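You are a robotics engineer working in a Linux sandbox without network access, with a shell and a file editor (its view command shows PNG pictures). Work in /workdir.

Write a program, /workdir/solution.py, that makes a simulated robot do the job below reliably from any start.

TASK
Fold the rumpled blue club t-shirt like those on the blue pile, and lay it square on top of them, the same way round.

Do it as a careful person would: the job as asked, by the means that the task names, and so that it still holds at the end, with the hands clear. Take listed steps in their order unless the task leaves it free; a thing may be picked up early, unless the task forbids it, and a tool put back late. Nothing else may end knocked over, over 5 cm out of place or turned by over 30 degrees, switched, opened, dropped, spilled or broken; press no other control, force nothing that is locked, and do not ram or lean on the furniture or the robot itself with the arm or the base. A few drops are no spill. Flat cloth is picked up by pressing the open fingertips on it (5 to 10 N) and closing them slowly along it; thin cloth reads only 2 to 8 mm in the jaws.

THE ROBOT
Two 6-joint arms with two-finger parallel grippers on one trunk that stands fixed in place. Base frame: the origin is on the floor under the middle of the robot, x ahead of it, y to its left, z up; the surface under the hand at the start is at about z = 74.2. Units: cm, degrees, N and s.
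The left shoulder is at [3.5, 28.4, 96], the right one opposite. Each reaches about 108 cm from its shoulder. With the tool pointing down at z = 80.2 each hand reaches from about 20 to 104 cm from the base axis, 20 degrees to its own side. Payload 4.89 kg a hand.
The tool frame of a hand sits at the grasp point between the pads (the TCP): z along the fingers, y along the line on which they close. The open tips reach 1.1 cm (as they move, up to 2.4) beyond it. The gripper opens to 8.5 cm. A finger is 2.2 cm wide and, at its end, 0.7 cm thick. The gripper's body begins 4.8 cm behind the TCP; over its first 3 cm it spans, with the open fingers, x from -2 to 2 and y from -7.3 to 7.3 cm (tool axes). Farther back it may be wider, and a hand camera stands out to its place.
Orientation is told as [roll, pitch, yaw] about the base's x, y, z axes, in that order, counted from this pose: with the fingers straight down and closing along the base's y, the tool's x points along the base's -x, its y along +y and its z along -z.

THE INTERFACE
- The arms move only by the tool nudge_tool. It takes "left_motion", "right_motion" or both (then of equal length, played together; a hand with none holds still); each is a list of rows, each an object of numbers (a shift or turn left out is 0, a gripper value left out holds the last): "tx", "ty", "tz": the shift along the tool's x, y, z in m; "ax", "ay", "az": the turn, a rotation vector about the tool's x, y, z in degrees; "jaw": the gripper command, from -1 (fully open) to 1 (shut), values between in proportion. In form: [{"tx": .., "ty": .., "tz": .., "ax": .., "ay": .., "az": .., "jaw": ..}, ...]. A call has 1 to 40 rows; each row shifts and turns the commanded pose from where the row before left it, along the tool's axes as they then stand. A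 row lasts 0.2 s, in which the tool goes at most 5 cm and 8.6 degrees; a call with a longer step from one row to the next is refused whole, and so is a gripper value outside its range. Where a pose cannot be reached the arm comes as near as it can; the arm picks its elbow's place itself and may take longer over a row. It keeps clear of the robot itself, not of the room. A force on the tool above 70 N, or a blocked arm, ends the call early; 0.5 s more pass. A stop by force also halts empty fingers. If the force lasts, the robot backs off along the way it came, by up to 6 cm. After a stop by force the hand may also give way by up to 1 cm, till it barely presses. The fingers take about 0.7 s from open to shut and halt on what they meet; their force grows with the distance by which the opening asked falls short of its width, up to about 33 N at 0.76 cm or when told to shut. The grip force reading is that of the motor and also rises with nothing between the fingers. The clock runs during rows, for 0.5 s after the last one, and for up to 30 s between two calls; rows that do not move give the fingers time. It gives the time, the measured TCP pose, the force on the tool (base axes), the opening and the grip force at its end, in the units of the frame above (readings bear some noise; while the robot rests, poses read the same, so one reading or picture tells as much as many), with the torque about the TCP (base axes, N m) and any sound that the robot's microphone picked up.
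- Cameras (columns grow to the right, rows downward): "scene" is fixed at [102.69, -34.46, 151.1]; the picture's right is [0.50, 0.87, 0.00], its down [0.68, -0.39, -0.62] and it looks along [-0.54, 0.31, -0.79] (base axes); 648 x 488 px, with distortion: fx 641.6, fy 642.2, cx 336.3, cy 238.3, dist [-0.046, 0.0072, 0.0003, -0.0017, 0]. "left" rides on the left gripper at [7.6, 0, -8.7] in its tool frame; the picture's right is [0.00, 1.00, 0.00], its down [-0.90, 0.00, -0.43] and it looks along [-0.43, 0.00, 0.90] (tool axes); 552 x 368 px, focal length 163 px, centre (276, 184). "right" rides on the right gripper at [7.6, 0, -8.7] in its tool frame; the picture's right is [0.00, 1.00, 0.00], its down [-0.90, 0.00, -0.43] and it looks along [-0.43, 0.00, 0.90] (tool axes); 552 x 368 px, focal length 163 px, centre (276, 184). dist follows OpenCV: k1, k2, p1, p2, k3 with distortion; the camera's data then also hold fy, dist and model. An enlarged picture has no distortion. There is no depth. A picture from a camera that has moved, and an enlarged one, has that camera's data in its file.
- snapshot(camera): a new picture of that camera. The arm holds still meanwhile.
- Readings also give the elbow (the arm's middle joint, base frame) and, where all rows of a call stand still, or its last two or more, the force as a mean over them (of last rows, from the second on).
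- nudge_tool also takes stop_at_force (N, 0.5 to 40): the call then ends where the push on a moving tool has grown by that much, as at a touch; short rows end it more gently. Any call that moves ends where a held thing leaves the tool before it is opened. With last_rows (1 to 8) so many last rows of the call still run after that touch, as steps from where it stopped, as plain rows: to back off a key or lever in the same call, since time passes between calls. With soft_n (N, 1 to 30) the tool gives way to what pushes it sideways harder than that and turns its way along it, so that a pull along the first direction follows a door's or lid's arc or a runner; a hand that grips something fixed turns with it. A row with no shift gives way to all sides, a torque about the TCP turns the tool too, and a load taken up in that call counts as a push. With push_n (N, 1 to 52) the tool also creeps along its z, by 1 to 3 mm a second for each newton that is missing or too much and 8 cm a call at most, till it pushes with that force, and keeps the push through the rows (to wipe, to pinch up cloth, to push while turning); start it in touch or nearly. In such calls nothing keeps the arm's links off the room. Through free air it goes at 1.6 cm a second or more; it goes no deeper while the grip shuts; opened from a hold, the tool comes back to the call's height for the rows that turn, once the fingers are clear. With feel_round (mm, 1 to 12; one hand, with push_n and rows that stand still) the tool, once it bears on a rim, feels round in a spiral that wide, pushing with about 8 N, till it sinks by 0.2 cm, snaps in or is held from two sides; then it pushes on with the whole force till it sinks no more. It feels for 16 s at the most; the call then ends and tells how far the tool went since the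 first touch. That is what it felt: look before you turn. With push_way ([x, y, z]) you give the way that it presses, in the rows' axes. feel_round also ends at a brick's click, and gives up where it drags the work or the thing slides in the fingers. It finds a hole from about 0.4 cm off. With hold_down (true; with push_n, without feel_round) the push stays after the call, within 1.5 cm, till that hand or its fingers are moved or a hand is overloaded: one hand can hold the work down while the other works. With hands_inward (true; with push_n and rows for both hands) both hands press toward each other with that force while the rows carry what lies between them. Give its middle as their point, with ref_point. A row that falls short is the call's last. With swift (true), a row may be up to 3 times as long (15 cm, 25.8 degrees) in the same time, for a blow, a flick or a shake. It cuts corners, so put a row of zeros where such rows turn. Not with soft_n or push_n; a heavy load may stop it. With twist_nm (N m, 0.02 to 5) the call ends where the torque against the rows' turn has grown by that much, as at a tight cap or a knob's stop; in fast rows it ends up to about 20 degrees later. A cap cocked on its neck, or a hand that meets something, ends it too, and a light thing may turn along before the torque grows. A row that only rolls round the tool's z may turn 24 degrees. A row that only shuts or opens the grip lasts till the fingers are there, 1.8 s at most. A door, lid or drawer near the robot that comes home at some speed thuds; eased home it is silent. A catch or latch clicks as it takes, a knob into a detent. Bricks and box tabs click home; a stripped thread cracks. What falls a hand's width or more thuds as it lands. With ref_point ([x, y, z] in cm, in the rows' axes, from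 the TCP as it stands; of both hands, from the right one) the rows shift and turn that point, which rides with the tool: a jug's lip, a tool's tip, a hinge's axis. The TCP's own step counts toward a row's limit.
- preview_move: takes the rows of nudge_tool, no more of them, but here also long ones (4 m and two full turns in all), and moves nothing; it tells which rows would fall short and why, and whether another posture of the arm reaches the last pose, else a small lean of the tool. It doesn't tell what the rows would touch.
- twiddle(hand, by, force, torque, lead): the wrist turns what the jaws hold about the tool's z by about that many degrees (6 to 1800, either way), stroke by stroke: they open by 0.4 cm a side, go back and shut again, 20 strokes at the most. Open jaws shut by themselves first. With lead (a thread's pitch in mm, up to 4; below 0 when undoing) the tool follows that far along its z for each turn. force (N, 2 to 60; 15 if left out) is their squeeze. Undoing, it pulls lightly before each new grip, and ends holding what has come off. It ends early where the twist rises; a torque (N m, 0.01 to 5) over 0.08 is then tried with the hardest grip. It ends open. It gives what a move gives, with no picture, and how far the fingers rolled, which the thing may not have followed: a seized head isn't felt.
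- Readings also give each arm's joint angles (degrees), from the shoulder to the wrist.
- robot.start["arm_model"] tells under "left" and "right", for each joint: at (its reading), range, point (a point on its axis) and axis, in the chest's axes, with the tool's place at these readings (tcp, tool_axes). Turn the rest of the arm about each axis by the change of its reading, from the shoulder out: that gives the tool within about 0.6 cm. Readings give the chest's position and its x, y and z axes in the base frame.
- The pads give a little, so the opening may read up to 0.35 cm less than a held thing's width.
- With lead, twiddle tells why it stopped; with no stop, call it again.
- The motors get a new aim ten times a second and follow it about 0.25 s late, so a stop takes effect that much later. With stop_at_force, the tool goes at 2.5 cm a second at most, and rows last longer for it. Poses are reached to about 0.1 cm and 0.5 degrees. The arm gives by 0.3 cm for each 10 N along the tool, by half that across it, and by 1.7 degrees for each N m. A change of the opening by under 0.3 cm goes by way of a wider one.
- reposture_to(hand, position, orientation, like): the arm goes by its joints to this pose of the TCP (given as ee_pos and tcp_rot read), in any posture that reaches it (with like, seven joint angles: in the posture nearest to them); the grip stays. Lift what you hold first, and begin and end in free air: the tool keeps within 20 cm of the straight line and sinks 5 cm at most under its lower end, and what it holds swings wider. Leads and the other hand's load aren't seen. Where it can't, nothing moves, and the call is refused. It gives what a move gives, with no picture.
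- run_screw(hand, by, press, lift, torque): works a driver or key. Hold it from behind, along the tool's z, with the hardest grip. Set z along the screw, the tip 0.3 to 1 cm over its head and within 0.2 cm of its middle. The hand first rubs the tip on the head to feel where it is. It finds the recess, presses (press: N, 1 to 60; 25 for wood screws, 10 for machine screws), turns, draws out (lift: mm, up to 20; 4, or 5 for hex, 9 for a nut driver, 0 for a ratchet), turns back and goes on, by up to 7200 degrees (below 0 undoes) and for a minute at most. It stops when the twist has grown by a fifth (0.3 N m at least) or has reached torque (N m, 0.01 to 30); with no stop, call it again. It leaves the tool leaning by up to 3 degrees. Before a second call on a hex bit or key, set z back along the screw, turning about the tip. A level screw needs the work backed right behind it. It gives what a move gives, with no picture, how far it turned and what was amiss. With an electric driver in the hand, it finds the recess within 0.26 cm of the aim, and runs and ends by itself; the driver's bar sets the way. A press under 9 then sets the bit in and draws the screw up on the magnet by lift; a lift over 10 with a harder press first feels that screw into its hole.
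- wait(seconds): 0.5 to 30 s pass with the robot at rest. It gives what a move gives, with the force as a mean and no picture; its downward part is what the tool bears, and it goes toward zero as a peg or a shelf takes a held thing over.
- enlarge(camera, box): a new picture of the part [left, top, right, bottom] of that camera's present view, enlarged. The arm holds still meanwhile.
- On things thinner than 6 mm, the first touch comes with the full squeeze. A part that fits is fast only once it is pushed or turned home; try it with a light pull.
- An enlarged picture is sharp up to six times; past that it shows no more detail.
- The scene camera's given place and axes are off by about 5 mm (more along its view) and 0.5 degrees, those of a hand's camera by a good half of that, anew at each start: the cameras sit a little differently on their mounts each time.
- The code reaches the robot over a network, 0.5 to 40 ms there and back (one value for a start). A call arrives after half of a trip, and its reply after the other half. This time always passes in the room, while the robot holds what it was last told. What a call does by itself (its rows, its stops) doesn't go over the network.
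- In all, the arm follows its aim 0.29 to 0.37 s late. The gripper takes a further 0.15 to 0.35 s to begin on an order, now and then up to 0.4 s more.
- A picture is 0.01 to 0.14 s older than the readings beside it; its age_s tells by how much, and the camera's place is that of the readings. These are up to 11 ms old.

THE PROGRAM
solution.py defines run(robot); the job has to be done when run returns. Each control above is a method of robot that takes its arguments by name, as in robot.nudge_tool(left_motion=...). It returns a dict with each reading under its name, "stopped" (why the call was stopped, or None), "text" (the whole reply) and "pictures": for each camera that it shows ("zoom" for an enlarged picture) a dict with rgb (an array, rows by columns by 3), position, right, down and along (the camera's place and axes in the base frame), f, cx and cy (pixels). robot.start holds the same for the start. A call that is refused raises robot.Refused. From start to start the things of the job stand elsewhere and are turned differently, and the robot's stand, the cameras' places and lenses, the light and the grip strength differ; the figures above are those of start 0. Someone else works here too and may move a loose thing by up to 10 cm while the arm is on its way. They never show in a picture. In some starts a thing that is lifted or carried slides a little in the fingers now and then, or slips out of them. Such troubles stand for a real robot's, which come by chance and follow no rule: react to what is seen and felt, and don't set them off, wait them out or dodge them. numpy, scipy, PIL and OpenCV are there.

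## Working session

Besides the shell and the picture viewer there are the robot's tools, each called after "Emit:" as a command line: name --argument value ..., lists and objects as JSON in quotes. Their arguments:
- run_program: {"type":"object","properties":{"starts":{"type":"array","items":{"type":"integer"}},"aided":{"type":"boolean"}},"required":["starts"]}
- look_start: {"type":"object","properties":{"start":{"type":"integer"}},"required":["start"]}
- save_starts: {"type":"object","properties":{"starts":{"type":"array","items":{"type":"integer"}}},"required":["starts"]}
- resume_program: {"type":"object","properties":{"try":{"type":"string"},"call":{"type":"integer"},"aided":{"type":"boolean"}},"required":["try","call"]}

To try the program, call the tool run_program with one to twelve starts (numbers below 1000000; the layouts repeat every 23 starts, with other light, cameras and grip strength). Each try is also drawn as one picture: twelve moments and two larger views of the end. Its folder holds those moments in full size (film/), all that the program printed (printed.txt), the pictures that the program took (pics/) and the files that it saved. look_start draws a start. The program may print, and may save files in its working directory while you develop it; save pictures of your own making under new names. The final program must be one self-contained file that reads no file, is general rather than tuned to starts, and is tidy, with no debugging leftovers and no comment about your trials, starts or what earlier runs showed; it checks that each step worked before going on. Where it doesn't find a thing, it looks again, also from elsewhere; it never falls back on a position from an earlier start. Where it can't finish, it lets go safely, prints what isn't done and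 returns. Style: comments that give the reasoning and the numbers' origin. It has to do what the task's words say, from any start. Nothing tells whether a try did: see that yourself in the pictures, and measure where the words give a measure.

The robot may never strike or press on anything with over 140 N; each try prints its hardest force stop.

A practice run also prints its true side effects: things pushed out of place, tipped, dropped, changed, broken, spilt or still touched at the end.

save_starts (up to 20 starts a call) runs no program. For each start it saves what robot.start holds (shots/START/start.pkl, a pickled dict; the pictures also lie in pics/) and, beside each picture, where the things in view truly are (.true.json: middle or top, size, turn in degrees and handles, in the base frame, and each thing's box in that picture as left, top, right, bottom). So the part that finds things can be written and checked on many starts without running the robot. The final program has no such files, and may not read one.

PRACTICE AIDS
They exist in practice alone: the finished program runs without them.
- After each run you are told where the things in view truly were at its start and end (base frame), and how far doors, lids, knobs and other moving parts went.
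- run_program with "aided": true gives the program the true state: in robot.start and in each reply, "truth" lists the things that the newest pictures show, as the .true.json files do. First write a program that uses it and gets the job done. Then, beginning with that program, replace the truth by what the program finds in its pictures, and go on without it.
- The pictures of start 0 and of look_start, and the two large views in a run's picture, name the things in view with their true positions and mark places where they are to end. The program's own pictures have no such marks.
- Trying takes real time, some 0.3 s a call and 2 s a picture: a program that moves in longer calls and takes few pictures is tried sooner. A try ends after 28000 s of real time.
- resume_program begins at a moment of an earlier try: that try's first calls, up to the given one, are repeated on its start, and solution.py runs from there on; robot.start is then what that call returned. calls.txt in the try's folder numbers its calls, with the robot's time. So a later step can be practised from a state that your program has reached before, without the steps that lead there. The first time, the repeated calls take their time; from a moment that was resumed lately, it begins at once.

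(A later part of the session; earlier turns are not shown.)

```bash
cd /workdir && cat src/f_holds.py src/e_bench.py
```

```text
# ---------------------------------------------------------------- where to hold
# Costs are on one scale throughout: 1 is a slant of 20 degrees, 10 is hardly worth trying.

CARRY_REACH = 103.0         # from the first joint's axis, with the tool slanted outwards
LEAST_REACH = 34.0
# The cost of jaws that close along the hands' line, not across it. It matters most when the strip
# is halved: jaws 30 degrees askew shear its halves 2 cm against each other.
LOOSE, STRICT, STRICTEST = 1.5, 5.0, 25.0


def askew_cost(degrees, strictness):
    return strictness * (np.abs((degrees + 90) % 180 - 90) / 90) ** 1.5


def pinch_poses(bench, arm, point, line, strictness):
    """Poses that pinch at the point, and their costs. The tool slants only across the jaws,
    so that both fingertips bear."""
    turn, lean = grid(np.arange(-180, 180, 15), np.arange(-40, 41, 5)).T
    yaw = bearing(line) + turn
    way, slant = heading(yaw), np.radians(lean)[:, None]
    # A slanted fingertip, 2.2 cm wide, touches with its trailing edge.
    place = point + way * 0.7 * np.tanh(4 * slant)
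    height = arm.ground(point) + 1.1 * np.abs(np.sin(slant))
    poses = arm.unwound(np.c_[place, height, yaw, way * lean[:, None]])
    fingers = np.array([place + side * 3.7 * across(way) for side in (1, -1)])
    costs = (askew_cost(turn, strictness) + (lean / 20) ** 2
             + 4 * np.clip(bench.trespass(fingers).max(0) - bench.trespass(point), 0, 2))
    good = arm.fits(poses) & arm.fits(raised(poses, 2))
    return poses[good], costs[good]


def choose_grips(bench, points, strictness, end, turn, span=None):
    """Pinch poses by hand (or None) for these points by hand, and their cost. The wrists must
    allow the cloth to be set down with the hands' middle at `end`, after this turn."""
    line = points["left"] - points["right"] if len(points) == 2 else vec(0, 0)
    spoke = turned(unit(line), turn) * (span or length(line)) / 2
    options = {}
    for hand, point in points.items():
        arm = bench.rig.arms[hand]
        poses, costs = pinch_poses(bench, arm, point, line, strictness)
        down = np.tile(arm.rough((end + arm.side * spoke)[None], TABLE + 6), (len(poses), 1))
        roll = poses[:, 3] + turn - down[:, 3]
        down[:, 3] += roll
        if len(poses):
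            costs = costs + (roll / 150) ** 4 + 4 * ~arm.fits(down) + 4 * (np.abs(roll) > 155)
        options[hand] = poses, costs
    return bench.rig.best_pair(options)


# Points of the pattern to pinch, about 2 cm within its edges.
CUFF, CORNER = vec(9.8, 20.0), vec(-20.2, 13.7)
HALFWAY = NECK - PACK[0]                    # where the pile's shirts are folded across
# A tucked flap swings until its weight hangs beneath the pinch, so the strip is lifted this far
# within its creases.
INSET = 4.8
# How deep the cloth hangs: from one corner, two opposite ones, a flank and a crease line.
CONE, DIAGONAL, FROM_FLANK, FROM_CREASE = 46.0, 31.0, 38.0, 31.0
ENDS_SPAN = 48.0
# The way of the hands that tuck the second side, as (inwards, up): high enough for the 14 cm
# of flap to hang, and back to where they began, which pulls the cloth flat again.
ARC = [(4, 6), (9, 11), (13, 13), (7, 7.8), (3, 3.8), (-0.5, 1.2)]


def flank_hold(side):
    return np.array([CUFF, CORNER]) * [1, side]


def crease_hold(side):
    return np.array([(17.6, CREASE), (HEM + 2, CREASE)]) * [1, side]


def end_hold(end):
    return np.array([(17.6 if end > 0 else HEM + 2, side * (CREASE - 2.5)) for side in (1, -1)])


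def hanging(left, right):
    """For the shirt held at these two points of the pattern: a function that gives other
    points as (how far below the hands' line, how far towards the left hand), and the `sense`
    of the lays that leave it face up."""
    middle, line = (left + right) / 2, unit(left - right)
    hang = lambda points: np.stack([np.abs((points - middle) @ across(line)),
                                    (points - middle) @ line], -1)
    return hang, np.sign(across(line) @ -middle)


class Lays:
    """Ways to trail a hanging cloth onto the table: where the hands' middle ends, in which
    direction they move, and what that costs. With `sense` 1 the left hand is on the left of
    that direction. Cloth is given as (how far behind the hands, how far towards the left one)."""

    def __init__(self, ends, ways, sense, costs):
        self.ends, self.ways, self.sense, self.costs = ends, ways, sense, costs
        self.lines = sense * across(ways)

    def place(self, points):
        points = np.atleast_2d(points)
        return (self.ends[..., None, :] - points[:, :1] * self.ways[..., None, :]
                + points[:, 1:] * self.lines[..., None, :])

    def some(self, which):
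        return Lays(self.ends[which], self.ways[which], self.sense, self.costs[which])

    def charged(self, cost):
        """With a further cost, and without those that are then far dearer than the best."""
        costs = self.costs + cost(self)
        return Lays(self.ends, self.ways, self.sense, costs).some(costs < costs.min() + 25)

    def best_by_direction(self):
        order = np.argsort(self.costs)
        return self.some(order[np.unique(bearing(self.ways[order]).round(), return_index=True)[1]])

    def before(self, back):
        """Where the hands' middle is this far from the end. Before the table's front edge the
        cloth hangs free, so they need go no farther."""
        return np.maximum(self.ends - back * self.ways, [-RIM - 2, -np.inf])

    def stations(self, depth, turn, span):
        """Forward as fast as down, so that the cloth neither piles up nor slides, and a few
        centimetres farther to pull it straight."""
        descent = [(depth + 5, depth + 7), (depth + 4, depth + 2), (8, 6), (0, 1.2)]
        if self.ways[0] > 0:        # the way bends where the hands pass the front edge
            back = (self.ends[0] + RIM + 2) / self.ways[0]
            if 10 < back < depth + 2:
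                descent.insert(2, (back, back - 2))
        return [(self.before(back), TABLE + height, turn, span) for back, height in descent]


class Planner:
    """Where to lay the shirt down so that both hands can do all the steps that follow. The
    shoulders are 84 cm apart and the mat lies off to one side, so such places are scarce."""

    def __init__(self, bench):
        self.bench, self.rig = bench, bench.rig
        self.left = bearing(self.rig.turn[:, 1])

    def turn(self, start, end):
        """From one direction of the hands' line to another, without crossing the arms."""
        return wrap(bearing(end) - self.left) - wrap(bearing(start) - self.left)

    def turn_cost(self, start, end):
        turn = np.abs(self.turn(start, end))
        return turn / 90 + np.maximum(turn - 100, 0) / 5

    def reach(self, hand, points, z):
        """Mild when the arm is stretched, steep when the points are too far or too near."""
        arm = self.rig.arms[hand]
        far = arm.stretch(points, z)
        return ((np.maximum(far - 93, 0) / 10) ** 2 + np.maximum(far - CARRY_REACH, 0) ** 2
                + np.maximum(LEAST_REACH - arm.distance(points), 0) ** 2)

    def both_reach(self, points):
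        """The same for each pair of points on the table, the first with the left hand."""
        return sum(self.reach(hand, points[:, k], TABLE) for k, hand in enumerate(HANDS))

    def crowding(self, left, right, z):
        """For the arms' being close; slanting the tools apart wins about 5 cm."""
        poses = [self.rig.arms[h].rough(points, z) for h, points in zip(HANDS, (left, right))]
        crossed = np.abs(wrap(bearing(left - right) - self.left))
        return ((np.maximum(APART - self.rig.gap(*poses), 0) / 2) ** 2
                + (np.maximum(crossed - 90, 0) / 8) ** 2)

    def pinch(self, hand, points, lines, strictness):
        """An estimate of the cost that pinch_poses finds. The upright tool reaches 89 cm, and
        each degree of outward slant adds 0.42 cm."""
        arm = self.rig.arms[hand]
        askew = np.arange(0, 91, 15)[:, None]
        off = np.abs(wrap(2 * (bearing(points - arm.root[:2]) - bearing(lines)))) / 2
        gain = 0.42 * np.cos(np.radians(np.maximum(off - askew, 0))) + 0.01
        lean = np.maximum(arm.distance(points) - 89, 0) / gain
        costs = askew_cost(askew, strictness) + (lean / 20) ** 2 + np.maximum(lean - 33, 0) ** 2 / 8
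        return (costs.min(0) + np.maximum(LEAST_REACH - arm.distance(points), 0) ** 2
                + np.maximum(2 - points[:, 0], 0) ** 2)

    def pair(self, points, strictness):
        """For pinching each pair of points, the first with the left hand."""
        left, right = points[:, 0], points[:, 1]
        costs = sum(self.pinch(h, p, left - right, strictness) for h, p in zip(HANDS, (left, right)))
        likely = costs < 30
        if likely.any():
            costs[likely] += self.crowding(left[likely], right[likely], TABLE)
        return costs

    def spill(self, points):
        """For cloth outside the free room, or so near the pile that it may land on it. A little
        may hang over the front edge."""
        overhang = np.maximum(-RIM - points[..., 0], 0)
        trespass = self.bench.trespass(np.maximum(points, [0, -np.inf]))
        close = np.clip(4 - self.bench.off_pile(points).min(-1), 0, 4)
        return (np.mean(4 * trespass ** 2 + 0.25 * overhang ** 2, -1) + trespass.max(-1) ** 2
                + 0.2 * close ** 2)

    def lays(self, hands, sense, outline, depth, later):
        """The best lay in each direction, for hands that hold the cloth at these places."""
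        options = grid(np.arange(0, 56, 1.5), np.arange(-54, 20, 1.5), np.arange(0, 360, 10))
        lays = Lays(options[:, :2], heading(options[:, 2]), sense, np.zeros(len(options)))
        at = lambda lays, hand, back: lays.before(back) + hands[hand] * lays.lines
        for hand in hands:
            lays = lays.charged(lambda lays: (
                self.reach(hand, at(lays, hand, 0), TABLE) + self.bench.trespass(at(lays, hand, 0)) ** 2
                + 0.3 * self.bench.hemmed_in(at(lays, hand, 0)) ** 2
                + 0.1 * self.reach(hand, at(lays, hand, depth), TABLE + depth)))
        if len(hands) == 2:     # the fold between them, which the release brushes 1.5 cm on
            outline = np.vstack([outline, grid([-1.5], np.linspace(*hands.values(), 11)[1:-1])])
        lays = lays.charged(lambda lays: self.spill(lays.place(outline)))
        if len(hands) == 2:
            for back, weight in ((0, 1), (depth / 2, 0.5), (depth, 0.25)):
                lays = lays.charged(lambda lays: weight * self.crowding(
                    at(lays, "left", back), at(lays, "right", back), TABLE + back))
        return lays.charged(later).best_by_direction()

    def then(self, points, strictness, lays):
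        """For pinching these pairs of points and going on to the best of those lays."""
        lines = (points[:, 0] - points[:, 1])[:, None]
        return self.pair(points, strictness) + np.min(lays.costs + self.turn_cost(lines, lays.lines), 1)

    @functools.cache
    def close_pinch(self, x, y, angle):
        """For the grips that halve a strip, with the hands' middle and line given. The hands are
        so close together then that no estimate will do."""
        pile, spoke = self.bench.pile, (CREASE - INSET) * heading(angle)
        turn = self.turn(spoke, across(heading(pile.angle)))
        points = dict(left=vec(x, y) + spoke, right=vec(x, y) - spoke)
        return choose_grips(self.bench, points, STRICTEST, pile.place([HALFWAY, 0]), turn)[1]

    def halving(self, place, so_far, shift=0):
        """The costs so far, with those for lifting the strip by its middle and turning it to the
        pile. `place` tells where points of the pattern lie, and the strip is first drawn `shift`
        towards its collar. Only the promising places are worked out."""
        points = place(np.array([(HALFWAY + shift, side * (CREASE - INSET + 1)) for side in (1, -1)]))
        lines = points[:, 0] - points[:, 1]
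        costs = (so_far + np.sum(np.maximum(5 - self.bench.off_pile(points), 0) ** 2, 1)
                 + self.turn_cost(lines, across(heading(self.bench.pile.angle))))
        least = costs + self.both_reach(points)
        totals = least + 40
        for k in np.argsort(least):
            if least[k] > min(totals.min() + 4, 45):
                break
            # The strip may lie a little to either side. A coarse grid lets results be reused.
            middles = 2 * np.round((points[k].mean(0) + np.outer([-1, 1], unit(lines[k]))) / 2)
            angle = 5 * round(bearing(lines[k]) / 5)
            grips = np.mean([min(self.close_pinch(*middle, angle), 40) for middle in middles])
            totals[k] = costs[k] + grips - 2        # even the best of these grips cost 3.4
        return totals

    def finishing(self, place, so_far):
        """The same by (shift, order of the hands) for first drawing the strip lengthwise by one
        end, if need be over the pile, and by None for halving it where it lies."""
        costs = {None: self.halving(place, so_far)}
        for end, order in itertools.product((1, -1), repeat=2):
            hold = end_hold(end)[::order]
            first = so_far + 6 + self.pair(place(hold), LOOSE)
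            for shift in end * np.arange(8, 21, 3) if first.min() < costs[None].min() else ():
                ends = place(hold + [shift, 0])
                stray = np.minimum(self.bench.trespass(ends), np.maximum(self.bench.off_pile(ends), 0))
                costs[shift, order] = self.halving(
                    place, first + self.both_reach(ends) + np.sum(stray ** 2, 1), shift)
        return costs

    @functools.cache
    def crease_lays(self, side, order):
        """For the shirt held by a crease line: the other side is tucked next, and then the
        strip is halved. With `order` 1 the left hand has the collar's end."""
        held = crease_hold(side)[::order]
        hang, sense = hanging(*held)

        def later(lays):
            place = lambda points: lays.place(hang(points))
            other, top = place(crease_hold(-side)), place(crease_hold(-side) + [0, side * 12])
            costs = np.min([self.pair(other[:, ::k], STRICT) + 0.3 * self.both_reach(top[:, ::k])
                            for k in (1, -1)], 0)
            # The strip comes to lie about 1.5 cm farther on, since the release brushes it.
            strip = lambda points: place(points) + 1.5 * lays.ways[:, None]
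            return np.min(list(self.finishing(strip, lays.costs + costs).values()), 0) - lays.costs

        return self.pair_lays(held, sense, FROM_CREASE, later)

    def creasing(self, place):
        """For taking either crease line of a face-up shirt, and all that follows."""
        return np.min([self.then(place(crease_hold(s)[::k]), STRICT, self.crease_lays(s, k))
                       for s, k in itertools.product((1, -1), repeat=2)], 0)

    @functools.cache
    def flank_lays(self, side, order, face_up):
        """For the shirt held by a flank. Face up, a crease line is taken next; face down, a
        flank once more."""
        held = flank_hold(side)[::order]
        hang, sense = hanging(*held)

        def later(lays):
            place = lambda points: lays.place(hang(points))
            if face_up:
                return self.creasing(place)
            return np.min([10 + self.then(place(flank_hold(s)[::k]), LOOSE, self.flank_lays(s, k, True))
                           for s, k in itertools.product((1, -1), repeat=2)], 0)

        return self.pair_lays(held, sense if face_up else -sense, FROM_FLANK, later)

    def pair_lays(self, held, sense, depth, later):
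        span = length(held[0] - held[1])
        return self.lays(dict(left=span / 2, right=-span / 2), sense,
                         hanging(*held)[0](PATTERN.edge[::5]), depth, later)

    @functools.cache
    def ends_lays(self, sense):
        """For the shirt held by two opposite corners. One of them and a corner that hangs
        down are taken next."""
        half = ENDS_SPAN / 2
        outline = np.array([(depth, side * (half + 1 - depth / 4))
                            for depth in range(0, 33, 8) for side in (-1, 1)])
        holds = [np.array([(1, half), (26, 5)]), np.array([(26, -5), (1, -half)])]

        def later(lays):
            costs = np.minimum([self.pair(lays.place(hold), LOOSE) for hold in holds], 15)
            return 0.5 * (costs.min(0) + costs.mean(0))

        return self.lays(dict(left=half, right=-half), sense, outline, DIAGONAL, later)

    @functools.cache
    def cone_lays(self, hand):
        """For the shirt held by one corner: a cone about 22 cm wide, whose ends are taken next."""
        cone = np.array([(depth, side * (2 + depth / 5))
                         for depth in range(0, 49, 8) for side in (-1, 1)])

        def later(lays):
            holds = [lays.place([(1, 0), (CONE - 1, side)]) for side in (-7, 7)]
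            costs = np.min([sum(self.pair(hold[:, ::k], LOOSE) / 2 for hold in holds)
                            + self.turn_cost(k * lays.ways, heading(self.left)) for k in (1, -1)], 0)
            # Should it slip from that one hand, it is to fall on the table.
            nearest = np.minimum(lays.ends, lays.ends - (CONE + 5) * lays.ways)[:, 0]
            return costs + np.maximum(6 - nearest, 0)

        return self.lays({hand: 0}, 1, cone, CONE, later)
# ---------------------------------------------------------------- the work place

RIM = 2.5                   # the table ends this far in front of the mat


def rectangle(points):
    """Middle, bearing of the short side, and short and long side of the least box round points."""
    middle, (a, b), angle = cv2.minAreaRect(np.float32(points))
    return vec(*middle), angle + (0 if a < b else 90), vec(min(a, b), max(a, b))


def find_mat(rig):
    """Lay the working frame on the mat: origin at its near left corner, x away from the robot.
    Returns the mat's far right corner and a view of the table round it."""
    views = [View(rig.camera(picture), vec(10, -110), vec(140, 110), TABLE, 2,
                  None if name == "scene" else CLEAR_ROWS)
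             for name, picture in rig.robot.start["pictures"].items()]
    view, green = views[0], np.any([v.green for v in views], 0)
    elsewhere = [vec(70, 0), vec(60, -45), vec(60, 45)]
    for looks in range(7):
        patches = view.patches(morph(green, cv2.MORPH_CLOSE, 2), 80)
        if patches:
            middle, angle, size = rectangle(view.points()[patches[0]])
            middle = (rig.turn.T @ vec(*middle, 0) + rig.origin)[:2]
            angle = angle + bearing(rig.turn[0])
            angle += 180 * (heading(angle) @ middle < 0)
            rig.set_frame(middle + turned(size * [-0.5, 0.5], angle), angle)
            rim = morph(patches[0], cv2.MORPH_DILATE, view.scale)
            rim_seen = view.seen[rim].all() and not (rim[[0, -1]].any() or rim[:, [0, -1]].any())
            if looks and rim_seen and size[0] > 35:
                return size * [1, -1]
            middle = size * [0.5, -0.5]
        elif elsewhere:
            rig.set_frame(vec(0, 0), 0)
            middle = elsewhere.pop(0)
        else:
            break
        view = look(rig, middle - [31, 50], middle + [31, 50], scale=4)
        green = view.green
    raise Stuck("the mat is not to be seen")


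def bounds(points, margin):
    return points.min(0) - margin, points.max(0) + margin


class Bench:
    """The mat, the pile, and the free room on the table."""

    def __init__(self, rig):
        self.rig = rig
        self.far = find_mat(rig)
        self.mat = corners(vec(0, self.far[1]), vec(self.far[0], 0))
        self.around = vec(-5, self.far[1] - 25), vec(self.far[0] + 20, 32)
        self.pile = self.find_pile(None)
        self.expected = self.around
        heap = self.find_shirt()
        if heap is None:
            raise Stuck("the rumpled shirt is not to be seen")
        self.chart = Chart(self.around[0] - 30, self.around[1] + 30, 1)
        # Free are the mat, a narrow rim round it, and the spot where the shirt lay.
        self.room = np.minimum(self.chart.outside(self.chart.fill(self.mat)) - 1.5,
                               self.chart.outside(self.chart.fill(hull(heap.edge))) - 2)
        for arm in rig.arms.values():
            arm.ground = self.ground
        self.heap = heap

    def pile_outline(self, margin):
        return self.pile.place(corners(vec(NECK - PACK[0], -PACK[1] / 2) - margin,
                                       vec(NECK, PACK[1] / 2) + margin))

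    def off_pile(self, points):
        inside = self.pile.pattern(points) - PACK_MIDDLE
        return np.max(np.abs(inside) - PACK / 2, -1)

    def ground(self, points):
        return np.where(self.off_pile(points) < 1.5, PILE_TOP, TABLE)

    def trespass(self, points):
        """How far these points lie outside the free room, or within a centimetre of the pile."""
        return np.maximum(np.maximum(self.chart.read(self.room, points), 1 - self.off_pile(points)), 0)

    def hemmed_in(self, points):
        """How much these points lack of the 5 cm that a pinch needs from what may stand round
        the free room. Nothing stands at the front."""
        return np.clip(self.chart.read(self.room, np.maximum(points, [6, -np.inf])) + 5, 0, 5)

    def see_pile(self, place, loose=None):
        """One look for the pile's top shirt, from above this place or else all round: its pose
        and how far its outline is off. `loose` is the outline of the shirt to be folded."""
        region = self.around if place is None else (place - 20, place + 20)
        # A folded shirt's outline is that of its rounded sides, halfway up.
        view = look(self.rig, *region, PILE_TOP - 1.8, 4 if place is None else 6)
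        hidden = None
        if loose is not None:
            shrink = (view.eye[2] - view.z) / (view.eye[2] - TABLE)
            hidden = morph(view.fill(view.eye[:2] + (loose - view.eye[:2]) * shrink),
                           cv2.MORPH_DILATE, 1.2 * view.scale)
        fits = [fit_pack(cloth, anchor) for cloth in cloths(view, hidden) for anchor in cloth.prints()]
        for pose, off in fits: dev("pile", pose.place(PACK_MIDDLE), wrap(pose.angle), off)  # DEV
        return min(fits, key=lambda fit: fit[1], default=(None, np.inf))

    def find_pile(self, place, loose=None):
        """The pose of the pile's top shirt, measured from right above it."""
        for _ in range(5):
            pose, off = self.see_pile(place, loose)
            middle = pose.place(PACK_MIDDLE) if off < 2.5 else None
            if place is not None and off < 1.0 and length(middle - place) < 4:
                return pose
            place = middle
        raise Stuck("the blue pile is not to be seen")

    def follow_pile(self):
        """Whether the pile has been moved; if so, it is measured anew. While the loose shirt
        hides it, it is taken to be where it was."""
        old = self.pile.place(PACK_MIDDLE)
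        pose, off = self.see_pile(old)
        if off > 1.5 or length(pose.place(PACK_MIDDLE) - old) < 2.5:
            return False
        try:
            self.pile = self.find_pile(pose.place(PACK_MIDDLE))
        except Stuck:
            return False
        return True

    def find_shirt(self):
        """The loose shirt, seen whole and from close by; None if none lies beside the pile."""
        low, high = self.expected
        cloth = None
        for _ in range(4):
            view = look(self.rig, low, high, TABLE + 0.5)
            off_table = view.points()[..., 0] < 0.3 - RIM
            found = cloths(view, view.hidden_by(self.pile_outline(1.0), PILE_TOP) | off_table)
            if not found:
                if low is self.around[0]:
                    return None
                low, high = self.around
                continue
            cloth = found[0]
            framed = morph(np.pad(view.seen, 1), cv2.MORPH_ERODE, 2)[1:-1, 1:-1]
            whole = not (cloth.mask & ~framed).any()
            low, high = bounds(cloth.edge, 6 if whole else 12)
            self.expected = low, high
            if whole and view.shape[1] < 100 * view.scale:
                break
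        return cloth

    def look_at_pile(self):
        """The cloth on the pile, seen at the height of a third shirt, or None."""
        view = look(self.rig, *bounds(self.pile_outline(0), 9), PILE_TOP + 1.5, 6)
        middle = self.pile.place(PACK_MIDDLE)
        return min(cloths(view), key=lambda cloth: cloth.distance(middle)[0], default=None)

    def lies_square(self, cloth, fussy):
        """Whether this cloth on the pile shows one whole print where the pile's was, turned the
        same way, with little hanging over and little of the pile left bare."""
        if cloth is None or not 0.6 < cloth.print_area / PRINT_AREA < 1.3:
            return False
        pose, _ = fit_pack(cloth, cloth.print_middle())
        turn = abs(wrap(pose.angle - self.pile.angle))
        shift = length(pose.place(PACK_MIDDLE) - self.pile.place(PACK_MIDDLE))
        misplaced = length(cloth.print_middle() - self.pile.place(PRINT))
        covered = HEADLINE - cloth.headline(pose)       # by a pleat or a flap on the chest
        overhang = np.mean(self.off_pile(cloth.points) > 2) * cloth.area
        dev("SQUARE turn", turn, "shift", shift, "print", misplaced, "covered", covered, "overhang", overhang, "area", cloth.area)  # DEV
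        # Degrees, cm, cm, cm and square cm; 4 square cm are a shoulder that begins to droop.
        limits = (6, 1.5, 2.4, 1.2, 4) if fussy else (8, 2.2, 3, 1.3, 12)
        return bool(np.all(vec(turn, shift, misplaced, covered, overhang) < limits))
```

```bash
cd /workdir && cat src/a_head.py src/g_hands.py src/dev_hooks.py; cat dev/build.py dev/ed.py
```

```text
"""Fold the rumpled club t-shirt like those on the blue pile, and lay it square on top of them.

The shirts on the pile lie print up, with both sides tucked under and the lower half folded
beneath the chest. The loose shirt gets there by steps, each of which pinches it, lets it hang
and trails it down again:

    corner  from one corner, which shakes out any tangle and leaves a cone
    ends    from both ends of that cone, which leaves a single fold that can be recognised
    flank   from a cuff and the hem corner below it, which lays it flat and can turn it over
    crease  from the line of the first crease, so that this side comes to lie underneath
    tuck    the same for the other side, in a low arc that leaves the first as it is
    draw    lengthwise along the table, if the middle of the strip is out of reach
    stack   from the middle of the strip, which halves it, onto the pile

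Before each step the hand cameras look at the pile and at the shirt, and the shirt's pattern is
fitted to what they see. That checks the last step and decides on the next. A last look checks the
result; a shirt that does not lie square is taken off and folded anew.

Units are cm, degrees and N.
"""
import collections
import functools
import itertools

import cv2
import numpy as np
from scipy import ndimage, optimize
from scipy.spatial.transform import Rotation

HANDS = ("left", "right")
TABLE = 74.2                # height of the mat, as the task gives it
PILE_TOP = TABLE + 4.0      # two folded shirts of 2 cm each


def vec(*numbers):
    return np.array(numbers, float)


def unit(v):
    return v / max(np.linalg.norm(v), 1e-9)


def heading(degrees):
    a = np.radians(degrees)
    return np.stack([np.cos(a), np.sin(a)], -1)


def bearing(v):
    return np.degrees(np.arctan2(v[..., 1], v[..., 0]))


def wrap(degrees):
    return (degrees + 180) % 360 - 180


def across(v):
    """The vector turned a quarter turn to the left."""
    return np.stack([-v[..., 1], v[..., 0]], -1)


def turned(points, degrees):
    c, s = heading(degrees)
    return points @ np.array([[c, s], [-s, c]])


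def length(v):
    return np.linalg.norm(v, axis=-1)


def at_height(points, z):
    return np.concatenate([points, np.full(points.shape[:-1] + (1,), z)], -1)


def grid(*axes):
    """All combinations of the given values, one to a row."""
    return np.stack(np.meshgrid(*axes, indexing="ij"), -1).reshape(-1, len(axes)).astype(float)


class Mishap(Exception):
    """A step did not go as planned; the shirt has to be looked at again."""


class Stuck(Exception):
    """The job cannot go on."""
# ---------------------------------------------------------------- handling cloth

PRESS = 8.0         # N on the open fingertips; the task asks for 5 to 10
# Openings to pinch with. The narrow one tends to take the top of two sheets alone, the wide one
# gathers all layers. The gathered ridge holds half the opening's length of cloth.
NARROW, WIDE = 3.8, 5.0
HELD = 0.1          # cm: cloth reads 0.2 to 0.8 in the jaws, empty jaws read 0


class Hands:
    """Pinching, carrying and letting go."""

    def __init__(self, rig):
        self.rig = rig
        self.holding = []
        self.let_go = []        # where the cloth was last released

    def go(self, *legs, **options):
        stopped = self.rig.move(*legs, **options)
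        if stopped:
            raise Mishap(stopped)

    def check(self):
        empty = [h for h in self.holding if self.rig.width(h) < HELD]
        if empty:
            raise Mishap(f"nothing in the {empty[0]} hand")

    def poses(self):
        return {h: self.rig.aim[h] for h in self.holding}

    def middle(self):
        return np.mean([pose[:2] for pose in self.poses().values()], 0)

    def bar(self):
        """From the right hand to the left."""
        return self.rig.aim["left"][:2] - self.rig.aim["right"][:2]

    def pinch(self, grips, opening):
        """Press the open fingertips on the cloth, close them along it, and lift a little."""
        rig = self.rig
        at = lambda z, **more: dict({h: raised(pose, z) for h, pose in grips.items()}, **more)
        above = at(10)
        if (not all(rig.arms[h].fits(pose)[0] for h, pose in above.items())
                or len(above) == 2 and rig.gap(**above)[0] < APART):
            above, _ = rig.together(above)
        rig.travel({h: above.get(h, rig.idle(h)) for h in HANDS}, opening)
        self.go(at(2), at(0.6, step=1))
        self.holding = list(grips)
        self.go(at(0.6, rows=4), at(0.6, opening=0, rows=3), push_n=PRESS)
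        self.go(at(2, step=1))
        self.check()

    def carry(self, stations, step=4.9):
        path, _ = self.rig.sweep(self.poses(), stations)
        self.go(*[dict(poses, step=step) for poses in path])
        self.check()

    def stretch(self, most):
        """Draw the hands apart until the cloth between them is just taut."""
        to = lambda span: self.rig.sweep(
            self.poses(), [(self.middle(), self.rig.aim["left"][2], 0, span)])[0]
        if most - length(self.bar()) > 0.5:
            taut = self.rig.move(*to(most), stop_at_force=2.5)
            self.check()
            if taut:        # the stop comes 0.3 s late, that is 0.8 cm a hand
                self.go(*to(length(self.bar()) - 1.0))
        dev("span", length(self.bar()))  # DEV

    def keep(self, hand):
        """Leave the cloth to this hand alone."""
        for other in set(self.holding) - {hand}:
            self.go({other: self.rig.aim[other], "opening": 3.5})
            self.rig.travel({other: self.rig.idle(other)})
        self.holding = [hand]

    def release(self, way):
        """Open, and brush the pinched ridge outwards while rising."""
        poses, self.holding = self.poses(), []
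        self.let_go = [pose[:2] for pose in poses.values()]
        away = lambda z: self.rig.together(
            {h: pose + vec(*1.5 * way, z, 0, 0, 0) for h, pose in poses.items()})[0]
        self.go(dict(poses, opening=3.5), away(0.5), away(8))
import os, re, time, pickle  # DEV
_t0 = time.time(); _n = [0]; START = int((re.search(r"start(\d+)", os.getcwd()) or [0, -1])[1])  # DEV
def dev(*a):  # DEV
    with open("log.txt", "a") as f: f.write(" ".join(str(np.round(x, 1).tolist() if isinstance(x, (np.ndarray, float)) else x) for x in a) + "\n")  # DEV
def dev_move(rig, hands, n, options):  # DEV
    r = rig.reading  # DEV
    dev(f"   [{r['time_s']:6.1f} real {time.time() - _t0:5.0f}] n={n}", options or "", (r["stopped"] or "")[:90], re.findall(r"[^.\n]*(?:short|block|reach|sound|heard)[^\n]*", r["text"])[:2] or "", *[x for h in hands for x in ("|", h[0], rig.measured(h), "err", length(rig.measured(h)[:3] - rig.aim[h][:3]), "F", rig.force(h), f"w{rig.width(h)} g{r[h + '_grasp_force']}")])  # DEV
def dev_view(view, camera):  # DEV
    _n[0] += 1  # DEV
    pickle.dump(dict(camera=camera, low=view.low, high=view.low + np.array(view.shape) / view.scale, z=view.z, scale=view.scale), open(f"v{_n[0]:02d}.pkl", "wb"))  # DEV
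    cv2.imwrite(f"v{_n[0]:02d}.png", view.rgb[::-1, ::-1, ::-1]); dev("view", _n[0], "eye", view.eye)  # DEV
class DevResume:  # DEV
    def __init__(s, robot):  # DEV
        s.r = robot; s.start = robot.start  # DEV
        if robot.start["time_s"] > 1:  # DEV
            o = pickle.load(open(f"/workdir/shots/{START % 23}/start.pkl", "rb")); s.start = {**o, **{k: v for k, v in robot.start.items() if k not in ("pictures", "arm_model")}}  # DEV
    def __getattr__(s, k): return getattr(s.r, k)  # DEV
def dev_scene(rig, point):  # DEV
    p = project(rig.camera(rig.robot.start["pictures"]["scene"]), point); p = np.clip(p, [150, 120], [498, 368])  # DEV
    r = rig.robot.enlarge(camera="scene", box=[int(p[0] - 150), int(p[1] - 120), int(p[0] + 150), int(p[1] + 120)])  # DEV
    if "pictures" in r: cv2.imwrite(f"hang{_n[0]:02d}.png", r["pictures"]["zoom"]["rgb"][..., ::-1])  # DEV
# build.py [main.py] [clean] : joins src/*.py into solution.py
import sys, glob, re
main = sys.argv[1] if len(sys.argv) > 1 else 'src/z_job.py'
clean = 'clean' in sys.argv
parts = [f for f in sorted(glob.glob('/workdir/src/[a-y]_*.py'))]
if not clean: parts.insert(1, '/workdir/src/dev_hooks.py')
text = '\n\n'.join(open(f).read().rstrip('\n') + '\n' for f in parts + ['/workdir/' + main])
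if clean: text = re.sub(r'\n{4,}', '\n\n\n', ''.join(l for l in text.splitlines(True) if not l.rstrip().endswith('# DEV')))
open('/workdir/solution.py', 'w').write(text)
print(len(text.splitlines()), 'lines')
def sub(f, old, new, n=1):
    p='/workdir/src/'+f; s=open(p).read(); assert s.count(old)>=1, (f, old); assert n==0 or s.count(old)==n, (f, s.count(old), old); open(p,'w').write(s.replace(old,new))
def between(f, a, b, new):
    p='/workdir/src/'+f; s=open(p).read(); i=s.index(a); j=s.index(b,i+1) if b else len(s); open(p,'w').write(s[:i]+new+s[j:])
```

```bash
cd /workdir && cat src/b_arms.py
```

```text
# ---------------------------------------------------------------- the arms
# A pose is [x, y, z, yaw, lean x, lean y]: the point between the shut fingertips, the turn of
# the upright tool, and how far the fingers then slant towards x and y. Such poses can be
# blended linearly. The jaws close across the yaw; the camera sits against it.

TIP = 2.4                               # shut fingertips beyond the TCP
UPRIGHT = np.diag([-1.0, 1.0, -1.0])    # the tool's axes at no turn
CAMERA = vec(7.6, 0, -8.7 - TIP)        # from the fingertips, in tool axes
# From robot.start["arm_model"]: upper arm, forearm, side step, wrist, wrist to fingertips.
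UPPER, FORE, OFFSET, WRIST, TOOL = 42.5, 39.2, 13.4, 10.0, 24.2 + TIP
SPAN = (20.0, UPPER + FORE - 1.2)       # shoulder to wrist, short of folded up and of straight
# Corners of the gripper's body, of the camera and of the flange, from the fingertips.
SHELL = np.vstack([grid([-2, 2], [-5, 5], [-7.2]), grid([10], [-2.5, 2.5], [-9.5, -13]),
                   grid([-4.5, 4.5], [-4.5, 4.5], [-14])])
# Balls on the hand, and the radii of all balls from the shoulder out. They hold the room that
# the robot itself keeps between its arms, as preview_move reports it.
ON_HAND = np.array([[0, 0, -21], [0, 0, -15], [0, 0, -9.5], [0, 0, -3.5], CAMERA])
RADII = np.float32([7.5, 7, 6.5, 8, 9.7, 8.7, 7.5, 5.8, 5.8, 5.8, 5.8, 6, 5.5, 5.7, 5.5,
                    4.8, 4.8, 5, 3.3, 4])
APART = 1.8                             # the robot refuses a move from 1.3 between the balls
LEANS = np.vstack([size * heading(np.arange(count) * 360 / count) for size, count
                   in ((0, 1), (10, 6), (20, 8), (30, 12), (40, 12), (50, 12), (60, 12))])


def room_between(left, right):
    """The least distance between two sets of balls."""
    squares = (np.sum(left ** 2, -1)[..., None] + np.sum(right ** 2, -1)[..., None, :]
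               - 2 * left @ np.swapaxes(right, -1, -2))
    return np.min(np.sqrt(np.maximum(squares, 0)) - RADII[:, None] - RADII, (-1, -2))


def tool_axes(poses):
    poses = np.atleast_2d(poses)
    zero = np.zeros(len(poses))
    lean = Rotation.from_rotvec(np.c_[poses[:, 5], -poses[:, 4], zero], degrees=True)
    yaw = Rotation.from_rotvec(np.c_[zero, zero, poses[:, 3]], degrees=True)
    return (lean * yaw).as_matrix() @ UPRIGHT


def raised(pose, by):
    return pose + vec(0, 0, by, 0, 0, 0)


class Arm:
    """What one arm can reach, worked out for many poses at once."""

    def __init__(self, side, root):
        self.side, self.root = side, root
        self.ground = lambda points: TABLE

    def distance(self, points):
        return length(points[..., :2] - self.root[:2])

    def solve(self, poses):
        """The elbow-up posture for each pose, and whether it is within the joints' ranges."""
        poses = np.atleast_2d(poses)
        axes = tool_axes(poses)
        tool = axes[:, :, 2]
        hub = poses[:, :3] - TOOL * tool - self.root
        radius = np.maximum(length(hub[:, :2]), OFFSET + 1e-6)
        swing = bearing(hub) + self.side * np.degrees(np.arcsin(OFFSET / radius))
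        out = np.c_[heading(swing), np.zeros(len(poses))]
        link = np.cross(tool, np.c_[across(out), np.zeros(len(poses))])
        bent = length(link)             # near 0 the wrist is singular
        link /= np.maximum(bent, 1e-6)[:, None]
        wrist = hub - WRIST * link
        ahead = np.sum(wrist * out, 1)
        span = np.hypot(ahead, wrist[:, 2])
        cosine = (span ** 2 + UPPER ** 2 - FORE ** 2) / (2 * span * UPPER)
        lift = np.arctan2(wrist[:, 2], ahead) + np.arccos(np.clip(cosine, -1, 1))
        up = vec(0, 0, 1)
        elbow = UPPER * (np.cos(lift)[:, None] * out + np.sin(lift)[:, None] * up)
        fore_end = ahead[:, None] * out + wrist[:, 2:] * up
        joints = np.stack([elbow, fore_end, wrist, hub], 1) + self.root
        # The last joint's turn, counted on past 180 degrees as the pose's yaw is.
        roll = np.degrees(np.arctan2(np.sum(np.cross(link, axes[:, :, 0]) * tool, 1),
                                     -np.sum(link * axes[:, :, 0], 1)))
        rough = poses[:, 3] - self.facing(poses)
        roll = rough + wrap(roll - rough)
        within = ((span > SPAN[0]) & (span < SPAN[1]) & (ahead > 8) & (radius > OFFSET + 6)
                  & (bent > 0.35) & (np.abs(roll) < 168))
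        return axes, joints, within

    def facing(self, poses):
        """The yaw at which the last joint stands about in the middle of its range."""
        return bearing(poses[..., :2] - self.root[:2]) + self.side * 12

    def unwound(self, poses):
        """The same poses, with the yaw counted from that middle."""
        poses = np.array(poses, float)
        middle = self.facing(poses)
        poses[..., 3] = middle + wrap(poses[..., 3] - middle)
        return poses

    def fits(self, poses):
        """Within reach, with the gripper's body and camera clear of the table and the pile."""
        poses = np.atleast_2d(poses)
        axes, _, within = self.solve(poses)
        shell = poses[:, None, :3] + np.einsum("nij,kj->nki", axes, SHELL)
        return within & np.all(shell[..., 2] > self.ground(shell[..., :2]) + 1.2, 1)

    def slants(self, pose):
        """The slants with which the fingertips can be at the pose's place, and their costs:
        best are a small one and the pose's own."""
        leans = np.vstack([pose[4:], turned(LEANS, bearing(pose[:2] - self.root[:2]))])
        poses = np.c_[np.tile(pose[:4], (len(leans), 1)), leans]
        middle = self.facing(pose)
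        poses[:, 3] = np.clip(pose[3], middle - 155, middle + 155)
        # Slanted jaws need more height to open.
        lowest = self.ground(pose[:2]) + 1 + 1.2 * np.sin(np.radians(length(leans)))
        poses[:, 2] = np.maximum(pose[2], lowest)
        costs = (length(leans) / 30) ** 2 + (length(leans - pose[4:]) / 20) ** 2
        good = self.fits(poses)
        return poses[good], costs[good]

    def reaching(self, pose):
        """The pose, slanted as its reach needs, and failing that drawn in or pushed out."""
        out = unit(pose[:2] - self.root[:2])
        for shift in sorted(range(-40, 25, 2), key=abs):
            poses, costs = self.slants(pose + vec(*shift * out, 0, 0, 0, 0))
            if len(poses):
                return poses[0] if self.fits(pose)[0] else poses[np.argmin(costs)]
        raise Mishap("a pose is out of reach")

    def stretch(self, points, z):
        """The distance at table height that is as hard to reach as these points at height z."""
        return self.distance(points) + 0.4 * max(z - 90, 0)

    def rough(self, points, z):
        """Poses at these points with about the outward slant that their distance needs."""
        lean = np.interp(self.stretch(points, z), [88, 95, 100, 104, 107], [0, 14, 27, 40, 55])
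        return np.c_[points, np.full(len(points), z), self.facing(points),
                     lean[:, None] * heading(bearing(points - self.root[:2]))]

    def balls(self, poses):
        """Centres of the balls that cover the arm, for each pose."""
        poses = np.atleast_2d(poses)
        axes, joints, _ = self.solve(poses)
        elbow, fore_end, wrist, hub = np.moveaxis(joints, 1, 0)
        # The upper arm lies as far to the side of the forearm as the wrist does.
        inward = at_height(-self.side * OFFSET * across(heading(bearing(fore_end - self.root))), 0)
        links = ([self.root + inward + k * (elbow - self.root) for k in np.linspace(0, 1, 6)]
                 + [elbow + k * (fore_end - elbow) for k in np.linspace(0, 1, 6)]
                 + [(fore_end + wrist) / 2, wrist, hub])
        hand = poses[:, None, :3] + np.einsum("nij,kj->nki", axes, ON_HAND)
        return np.float32(np.concatenate([np.stack(links, 1), hand], 1))


class Rig:
    """The robot's arms and cameras, in a working frame that can be laid on the mat."""

    def __init__(self, robot):
        self.robot, self.reading = robot, robot.start
        self.opening = {h: robot.start[h + "_grip_width"] for h in HANDS}
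        self.set_frame(vec(0, 0), 0)

    def set_frame(self, origin, angle):
        self.origin = vec(*origin, 0)
        self.turn = Rotation.from_euler("z", -angle, degrees=True).as_matrix()
        start = self.robot.start
        self.arms = {}
        for hand, side in zip(HANDS, (1, -1)):
            root = vec(*start["chest position"]) + start["arm_model"][hand]["point"][0]
            self.arms[hand] = Arm(side, self.local(root))
        self.aim = {h: self.arms[h].unwound(self.measured(h)) for h in HANDS}

    def local(self, point):
        return self.turn @ (np.asarray(point, float) - self.origin)

    def measured(self, hand):
        turn = Rotation.from_euler("xyz", self.reading[hand + "_tcp_rot"], degrees=True)
        axes = self.turn @ turn.as_matrix() @ UPRIGHT
        tool = axes[:, 2]
        lean = unit(tool[:2]) * np.degrees(np.arccos(np.clip(-tool[2], -1, 1)))
        upright = Rotation.from_rotvec([-lean[1], lean[0], 0], degrees=True).as_matrix() @ axes
        return vec(*self.local(self.reading[hand + "_ee_pos"]) + TIP * tool,
                   bearing(-upright[:, 0]), *lean)

    def force(self, hand):
        return self.turn @ self.reading[hand + "_wrist_force"]

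    def width(self, hand):
        return self.reading[hand + "_grip_width"]

    def idle(self, hand):
        """Beside the trunk and well above the table, out of the other hand's view and way."""
        arm = self.arms[hand]
        place = self.local([38, 56 * arm.side, 108])
        return arm.unwound(vec(*place, bearing(self.turn[:, 0]), 0, 0))

    def gap(self, left, right):
        """The least room between the two arms, for each pair of poses."""
        return room_between(self.arms["left"].balls(left), self.arms["right"].balls(right))

    def best_pair(self, options):
        """From poses and costs by hand, the cheapest that keep the arms apart, and their cost.
        A hand that is not named is idle."""
        sets = [options.get(h) or (self.idle(h)[None], np.zeros(1)) for h in HANDS]
        costs = sets[0][1][:, None] + sets[1][1]
        best = None, np.inf
        if costs.size:
            left, right = (self.arms[h].balls(poses) for h, (poses, _) in zip(HANDS, sets))
            order = np.argsort(costs, axis=None)[:6000]
            for batch in np.split(order, [4, 60, 400, 1500, 3000]):
                if not len(batch) or costs.flat[batch[0]] >= best[1]:
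                    break
                i, j = np.unravel_index(batch, costs.shape)
                room = room_between(left[i], right[j])
                # Some room to spare is wanted for the way there.
                tight = 0.12 * np.maximum(6 - room, 0) ** 2
                totals = np.where(room < APART, np.inf, costs[i, j] + tight)
                k = np.argmin(totals)
                if totals[k] < best[1]:
                    poses = dict(left=sets[0][0][i[k]], right=sets[1][0][j[k]])
                    best = {h: poses[h] for h in options}, totals[k]
        return best

    def together(self, wanted):
        """The wanted poses, slanted so that they are within reach and apart, and failing that
        all shifted alike. Also gives the length of that shift."""
        for size in (0, 1.5, 3, 5, 8, 12, 17, 23):
            found = [self.best_pair({h: self.arms[h].slants(pose + vec(*shift, 0, 0, 0, 0))
                                     for h, pose in wanted.items()})
                     for shift in size * heading(np.arange(0, 360, 45 if size else 360))]
            poses, _ = min(found, key=lambda pair: pair[1])
            if poses:
                return poses, size
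        raise Mishap("the hands cannot be there together")

    def sweep(self, poses, stations):
        """The poses that take one hand, or two as if joined by a bar, through stations:
        (middle, height, turn from now, span or None). Also gives a cost for all that had to
        be slanted or shifted. Long stretches are divided, so that a turn goes round."""
        places = np.array([pose[:2] for pose in poses.values()])
        middle = places.mean(0)
        spokes = dict(zip(poses, (0.5 * unit(place - middle) for place in places)))
        yaws = {h: pose[3] for h, pose in poses.items()}
        last = vec(*middle, np.mean([pose[2] for pose in poses.values()]), 0,
                   length(places[0] - places[-1]))
        path, cost = [], 0.0
        for place, z, turn, span in stations:
            station = vec(*place, z, turn, span or last[4])
            pieces = max(length(station[:3] - last[:3]) / 14.5, abs(station[3] - last[3]) / 17)
            for state in np.linspace(last, station, int(pieces) + 2)[1:]:
                wanted = {h: vec(*state[:2] + turned(spokes[h], state[3]) * state[4], state[2],
                                 yaws[h] + state[3], *turned(pose[4:], state[3] - last[3]))
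                          for h, pose in poses.items()}
                before, (poses, shift) = poses, self.together(wanted)
                halfway = {h: (before[h] + poses[h]) / 2 for h in poses}
                if len(poses) == 2 and self.gap(**halfway)[0] < APART:
                    path.append(self.together(halfway)[0])
                    cost += 1
                path.append(poses)
                # High up a shift does no harm; low down it moves the cloth on the table.
                cost += shift * np.interp(state[2] - TABLE, [8, 35], [1, 0.1])
                cost += 0.1 * sum((length(pose[4:]) / 30) ** 2 for pose in poses.values())
                last = state
        return path, cost

    def rows(self, hand, start, end, count, opening):
        poses = np.linspace(start, end, count + 1)
        axes = tool_axes(poses)
        shifts = np.diff(poses[:, :3] - TIP * axes[:, :, 2], axis=0) / 100
        shifts = np.einsum("nji,nj->ni", axes[:-1], shifts)
        turns = Rotation.from_matrix(axes[:-1].transpose(0, 2, 1) @ axes[1:]).as_rotvec(True)
        rows = [dict(zip(("tx", "ty", "tz", "ax", "ay", "az"), map(float, row)))
                for row in np.c_[shifts, turns].round(6)]
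        opening = self.opening[hand] if opening is None else opening
        for row, width in zip(rows, np.linspace(self.opening[hand], opening, count + 1)[1:]):
            row["jaw"] = float(np.clip(1 - width / 4.25, -1, 1))
        self.opening[hand] = opening
        return rows

    def move(self, *legs, **options):
        """Play legs in one go. A leg gives poses by hand, and may give "opening" (of these
        hands' jaws, in cm), "step" (cm a row) and "rows" (the least number of them).
        Returns why the robot stopped early, if it did."""
        hands = [h for h in HANDS if any(h in leg for leg in legs)]
        rows = {h: [] for h in hands}
        for leg in legs:
            ends = {h: leg.get(h, self.aim[h]) for h in hands}
            count = leg.get("rows", 1)
            for hand, end in ends.items():
                change = end - self.aim[hand]
                turn = abs(change[3]) + length(change[4:])
                shift = length(change[:3]) + TIP * np.radians(length(change[4:]))
                count = max(count, int(np.ceil(max(shift / leg.get("step", 4.9), turn / 8.5))))
            for hand, end in ends.items():
                opening = leg.get("opening") if hand in leg else None
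                rows[hand] += self.rows(hand, self.aim[hand], end, count, opening)
                self.aim[hand] = end
        for first in range(0, len(rows[hands[0]]), 40):
            motions = {h + "_motion": rows[h][first:first + 40] for h in hands}
            try:
                self.reading = self.robot.nudge_tool(**motions, **options)
            except self.robot.Refused as refusal:
                self.reading = dict(self.reading, stopped=f"refused: {refusal}")
            if self.reading["stopped"]:
                break
        dev_move(self, hands, len(rows[hands[0]]), options)  # DEV
        stopped = self.reading["stopped"]
        for hand in hands:
            pose, aim = self.measured(hand), self.aim[hand]
            pose[3] = aim[3] + wrap(pose[3] - aim[3])
            if not stopped and length(pose[:3] - aim[:3]) > 2.0:
                stopped = "fell short"
            # Rows are relative, so small errors add up; only a loaded arm is off its aim.
            if stopped or "push_n" in options or length(self.force(hand)) < 2.5:
                self.aim[hand] = pose
        return stopped

    def route(self, hand, end):
        """Waypoints through free air: up, across and down."""
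        arm, start = self.arms[hand], self.aim[hand]
        ends = np.array([start, end])
        ends[:, 2] = np.maximum(ends[:, 2], TABLE + 10)     # over the pile and the heap
        return np.array([start] + [arm.reaching(p) for p in np.linspace(*ends, 5)] + [end])

    def travel(self, ends, opening=None, detour=True):
        """Empty hands to their poses: together if they keep apart, else one after the other,
        else by way of their idle places."""
        routes = {h: self.route(h, ends[h]) if h in ends else np.tile(self.aim[h], (7, 1))
                  for h in HANDS}
        left, right = routes["left"], routes["right"]
        stay = lambda pose: np.tile(pose, (6, 1))
        orders = [(left, right),
                  (np.vstack([left, stay(left[-1])]), np.vstack([stay(right[0]), right])),
                  (np.vstack([stay(left[0]), left]), np.vstack([right, stay(right[-1])]))]
        dense = lambda poses: np.linspace(poses[:-1], poses[1:], 4)[1:].reshape(-1, 6)
        rooms = [min(self.gap(dense(a), dense(b)).min(), APART) for a, b in orders]
        if max(rooms) < 0.5 and detour and len(ends) == 2:
            self.travel({h: self.idle(h) for h in HANDS}, detour=False)
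            return self.travel(ends, opening, detour=False)
        if max(rooms) < min(-1, self.gap(left[0], right[0])[0] - 1):
            raise Mishap("the arms would meet")
        poses = dict(zip(HANDS, orders[int(np.argmax(rooms))]))
        legs = [{h: poses[h][k] for h in ends} for k in range(1, len(poses["left"]))
                if any(length(poses[h][k] - poses[h][k - 1]) > 0.01 for h in ends)]
        legs = legs or [dict(ends)]
        legs[min(1, len(legs) - 1)]["opening"] = opening
        stopped = self.move(*legs)
        if stopped:
            raise Mishap("on the way: " + stopped)

    def part(self):
        """Step the arms apart; once they are close, the robot refuses any way that is not."""
        steps = np.diag([3.0, 3, 3, 15, 8, 8])
        steps = np.vstack([steps, -steps[[0, 1, 3, 4, 5]]])     # any way but down
        for _ in range(4):
            if self.gap(**self.aim)[0] > APART + 4:
                break
            near = {h: self.aim[h] + steps for h in HANDS}
            left, right = (np.vstack([self.aim[h], near[h][self.arms[h].fits(near[h])]]) for h in HANDS)
            room = room_between(self.arms["left"].balls(left)[:, None], self.arms["right"].balls(right))
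            i, j = np.unravel_index(np.argmax(room), room.shape)
            self.move(dict(left=left[i], right=right[j]))

    def camera(self, picture):
        """A picture with its camera's place and axes in the working frame."""
        axes = {k: self.turn @ picture[k] for k in ("right", "down", "along")}
        return dict(picture, position=self.local(picture["position"]), **axes)
```

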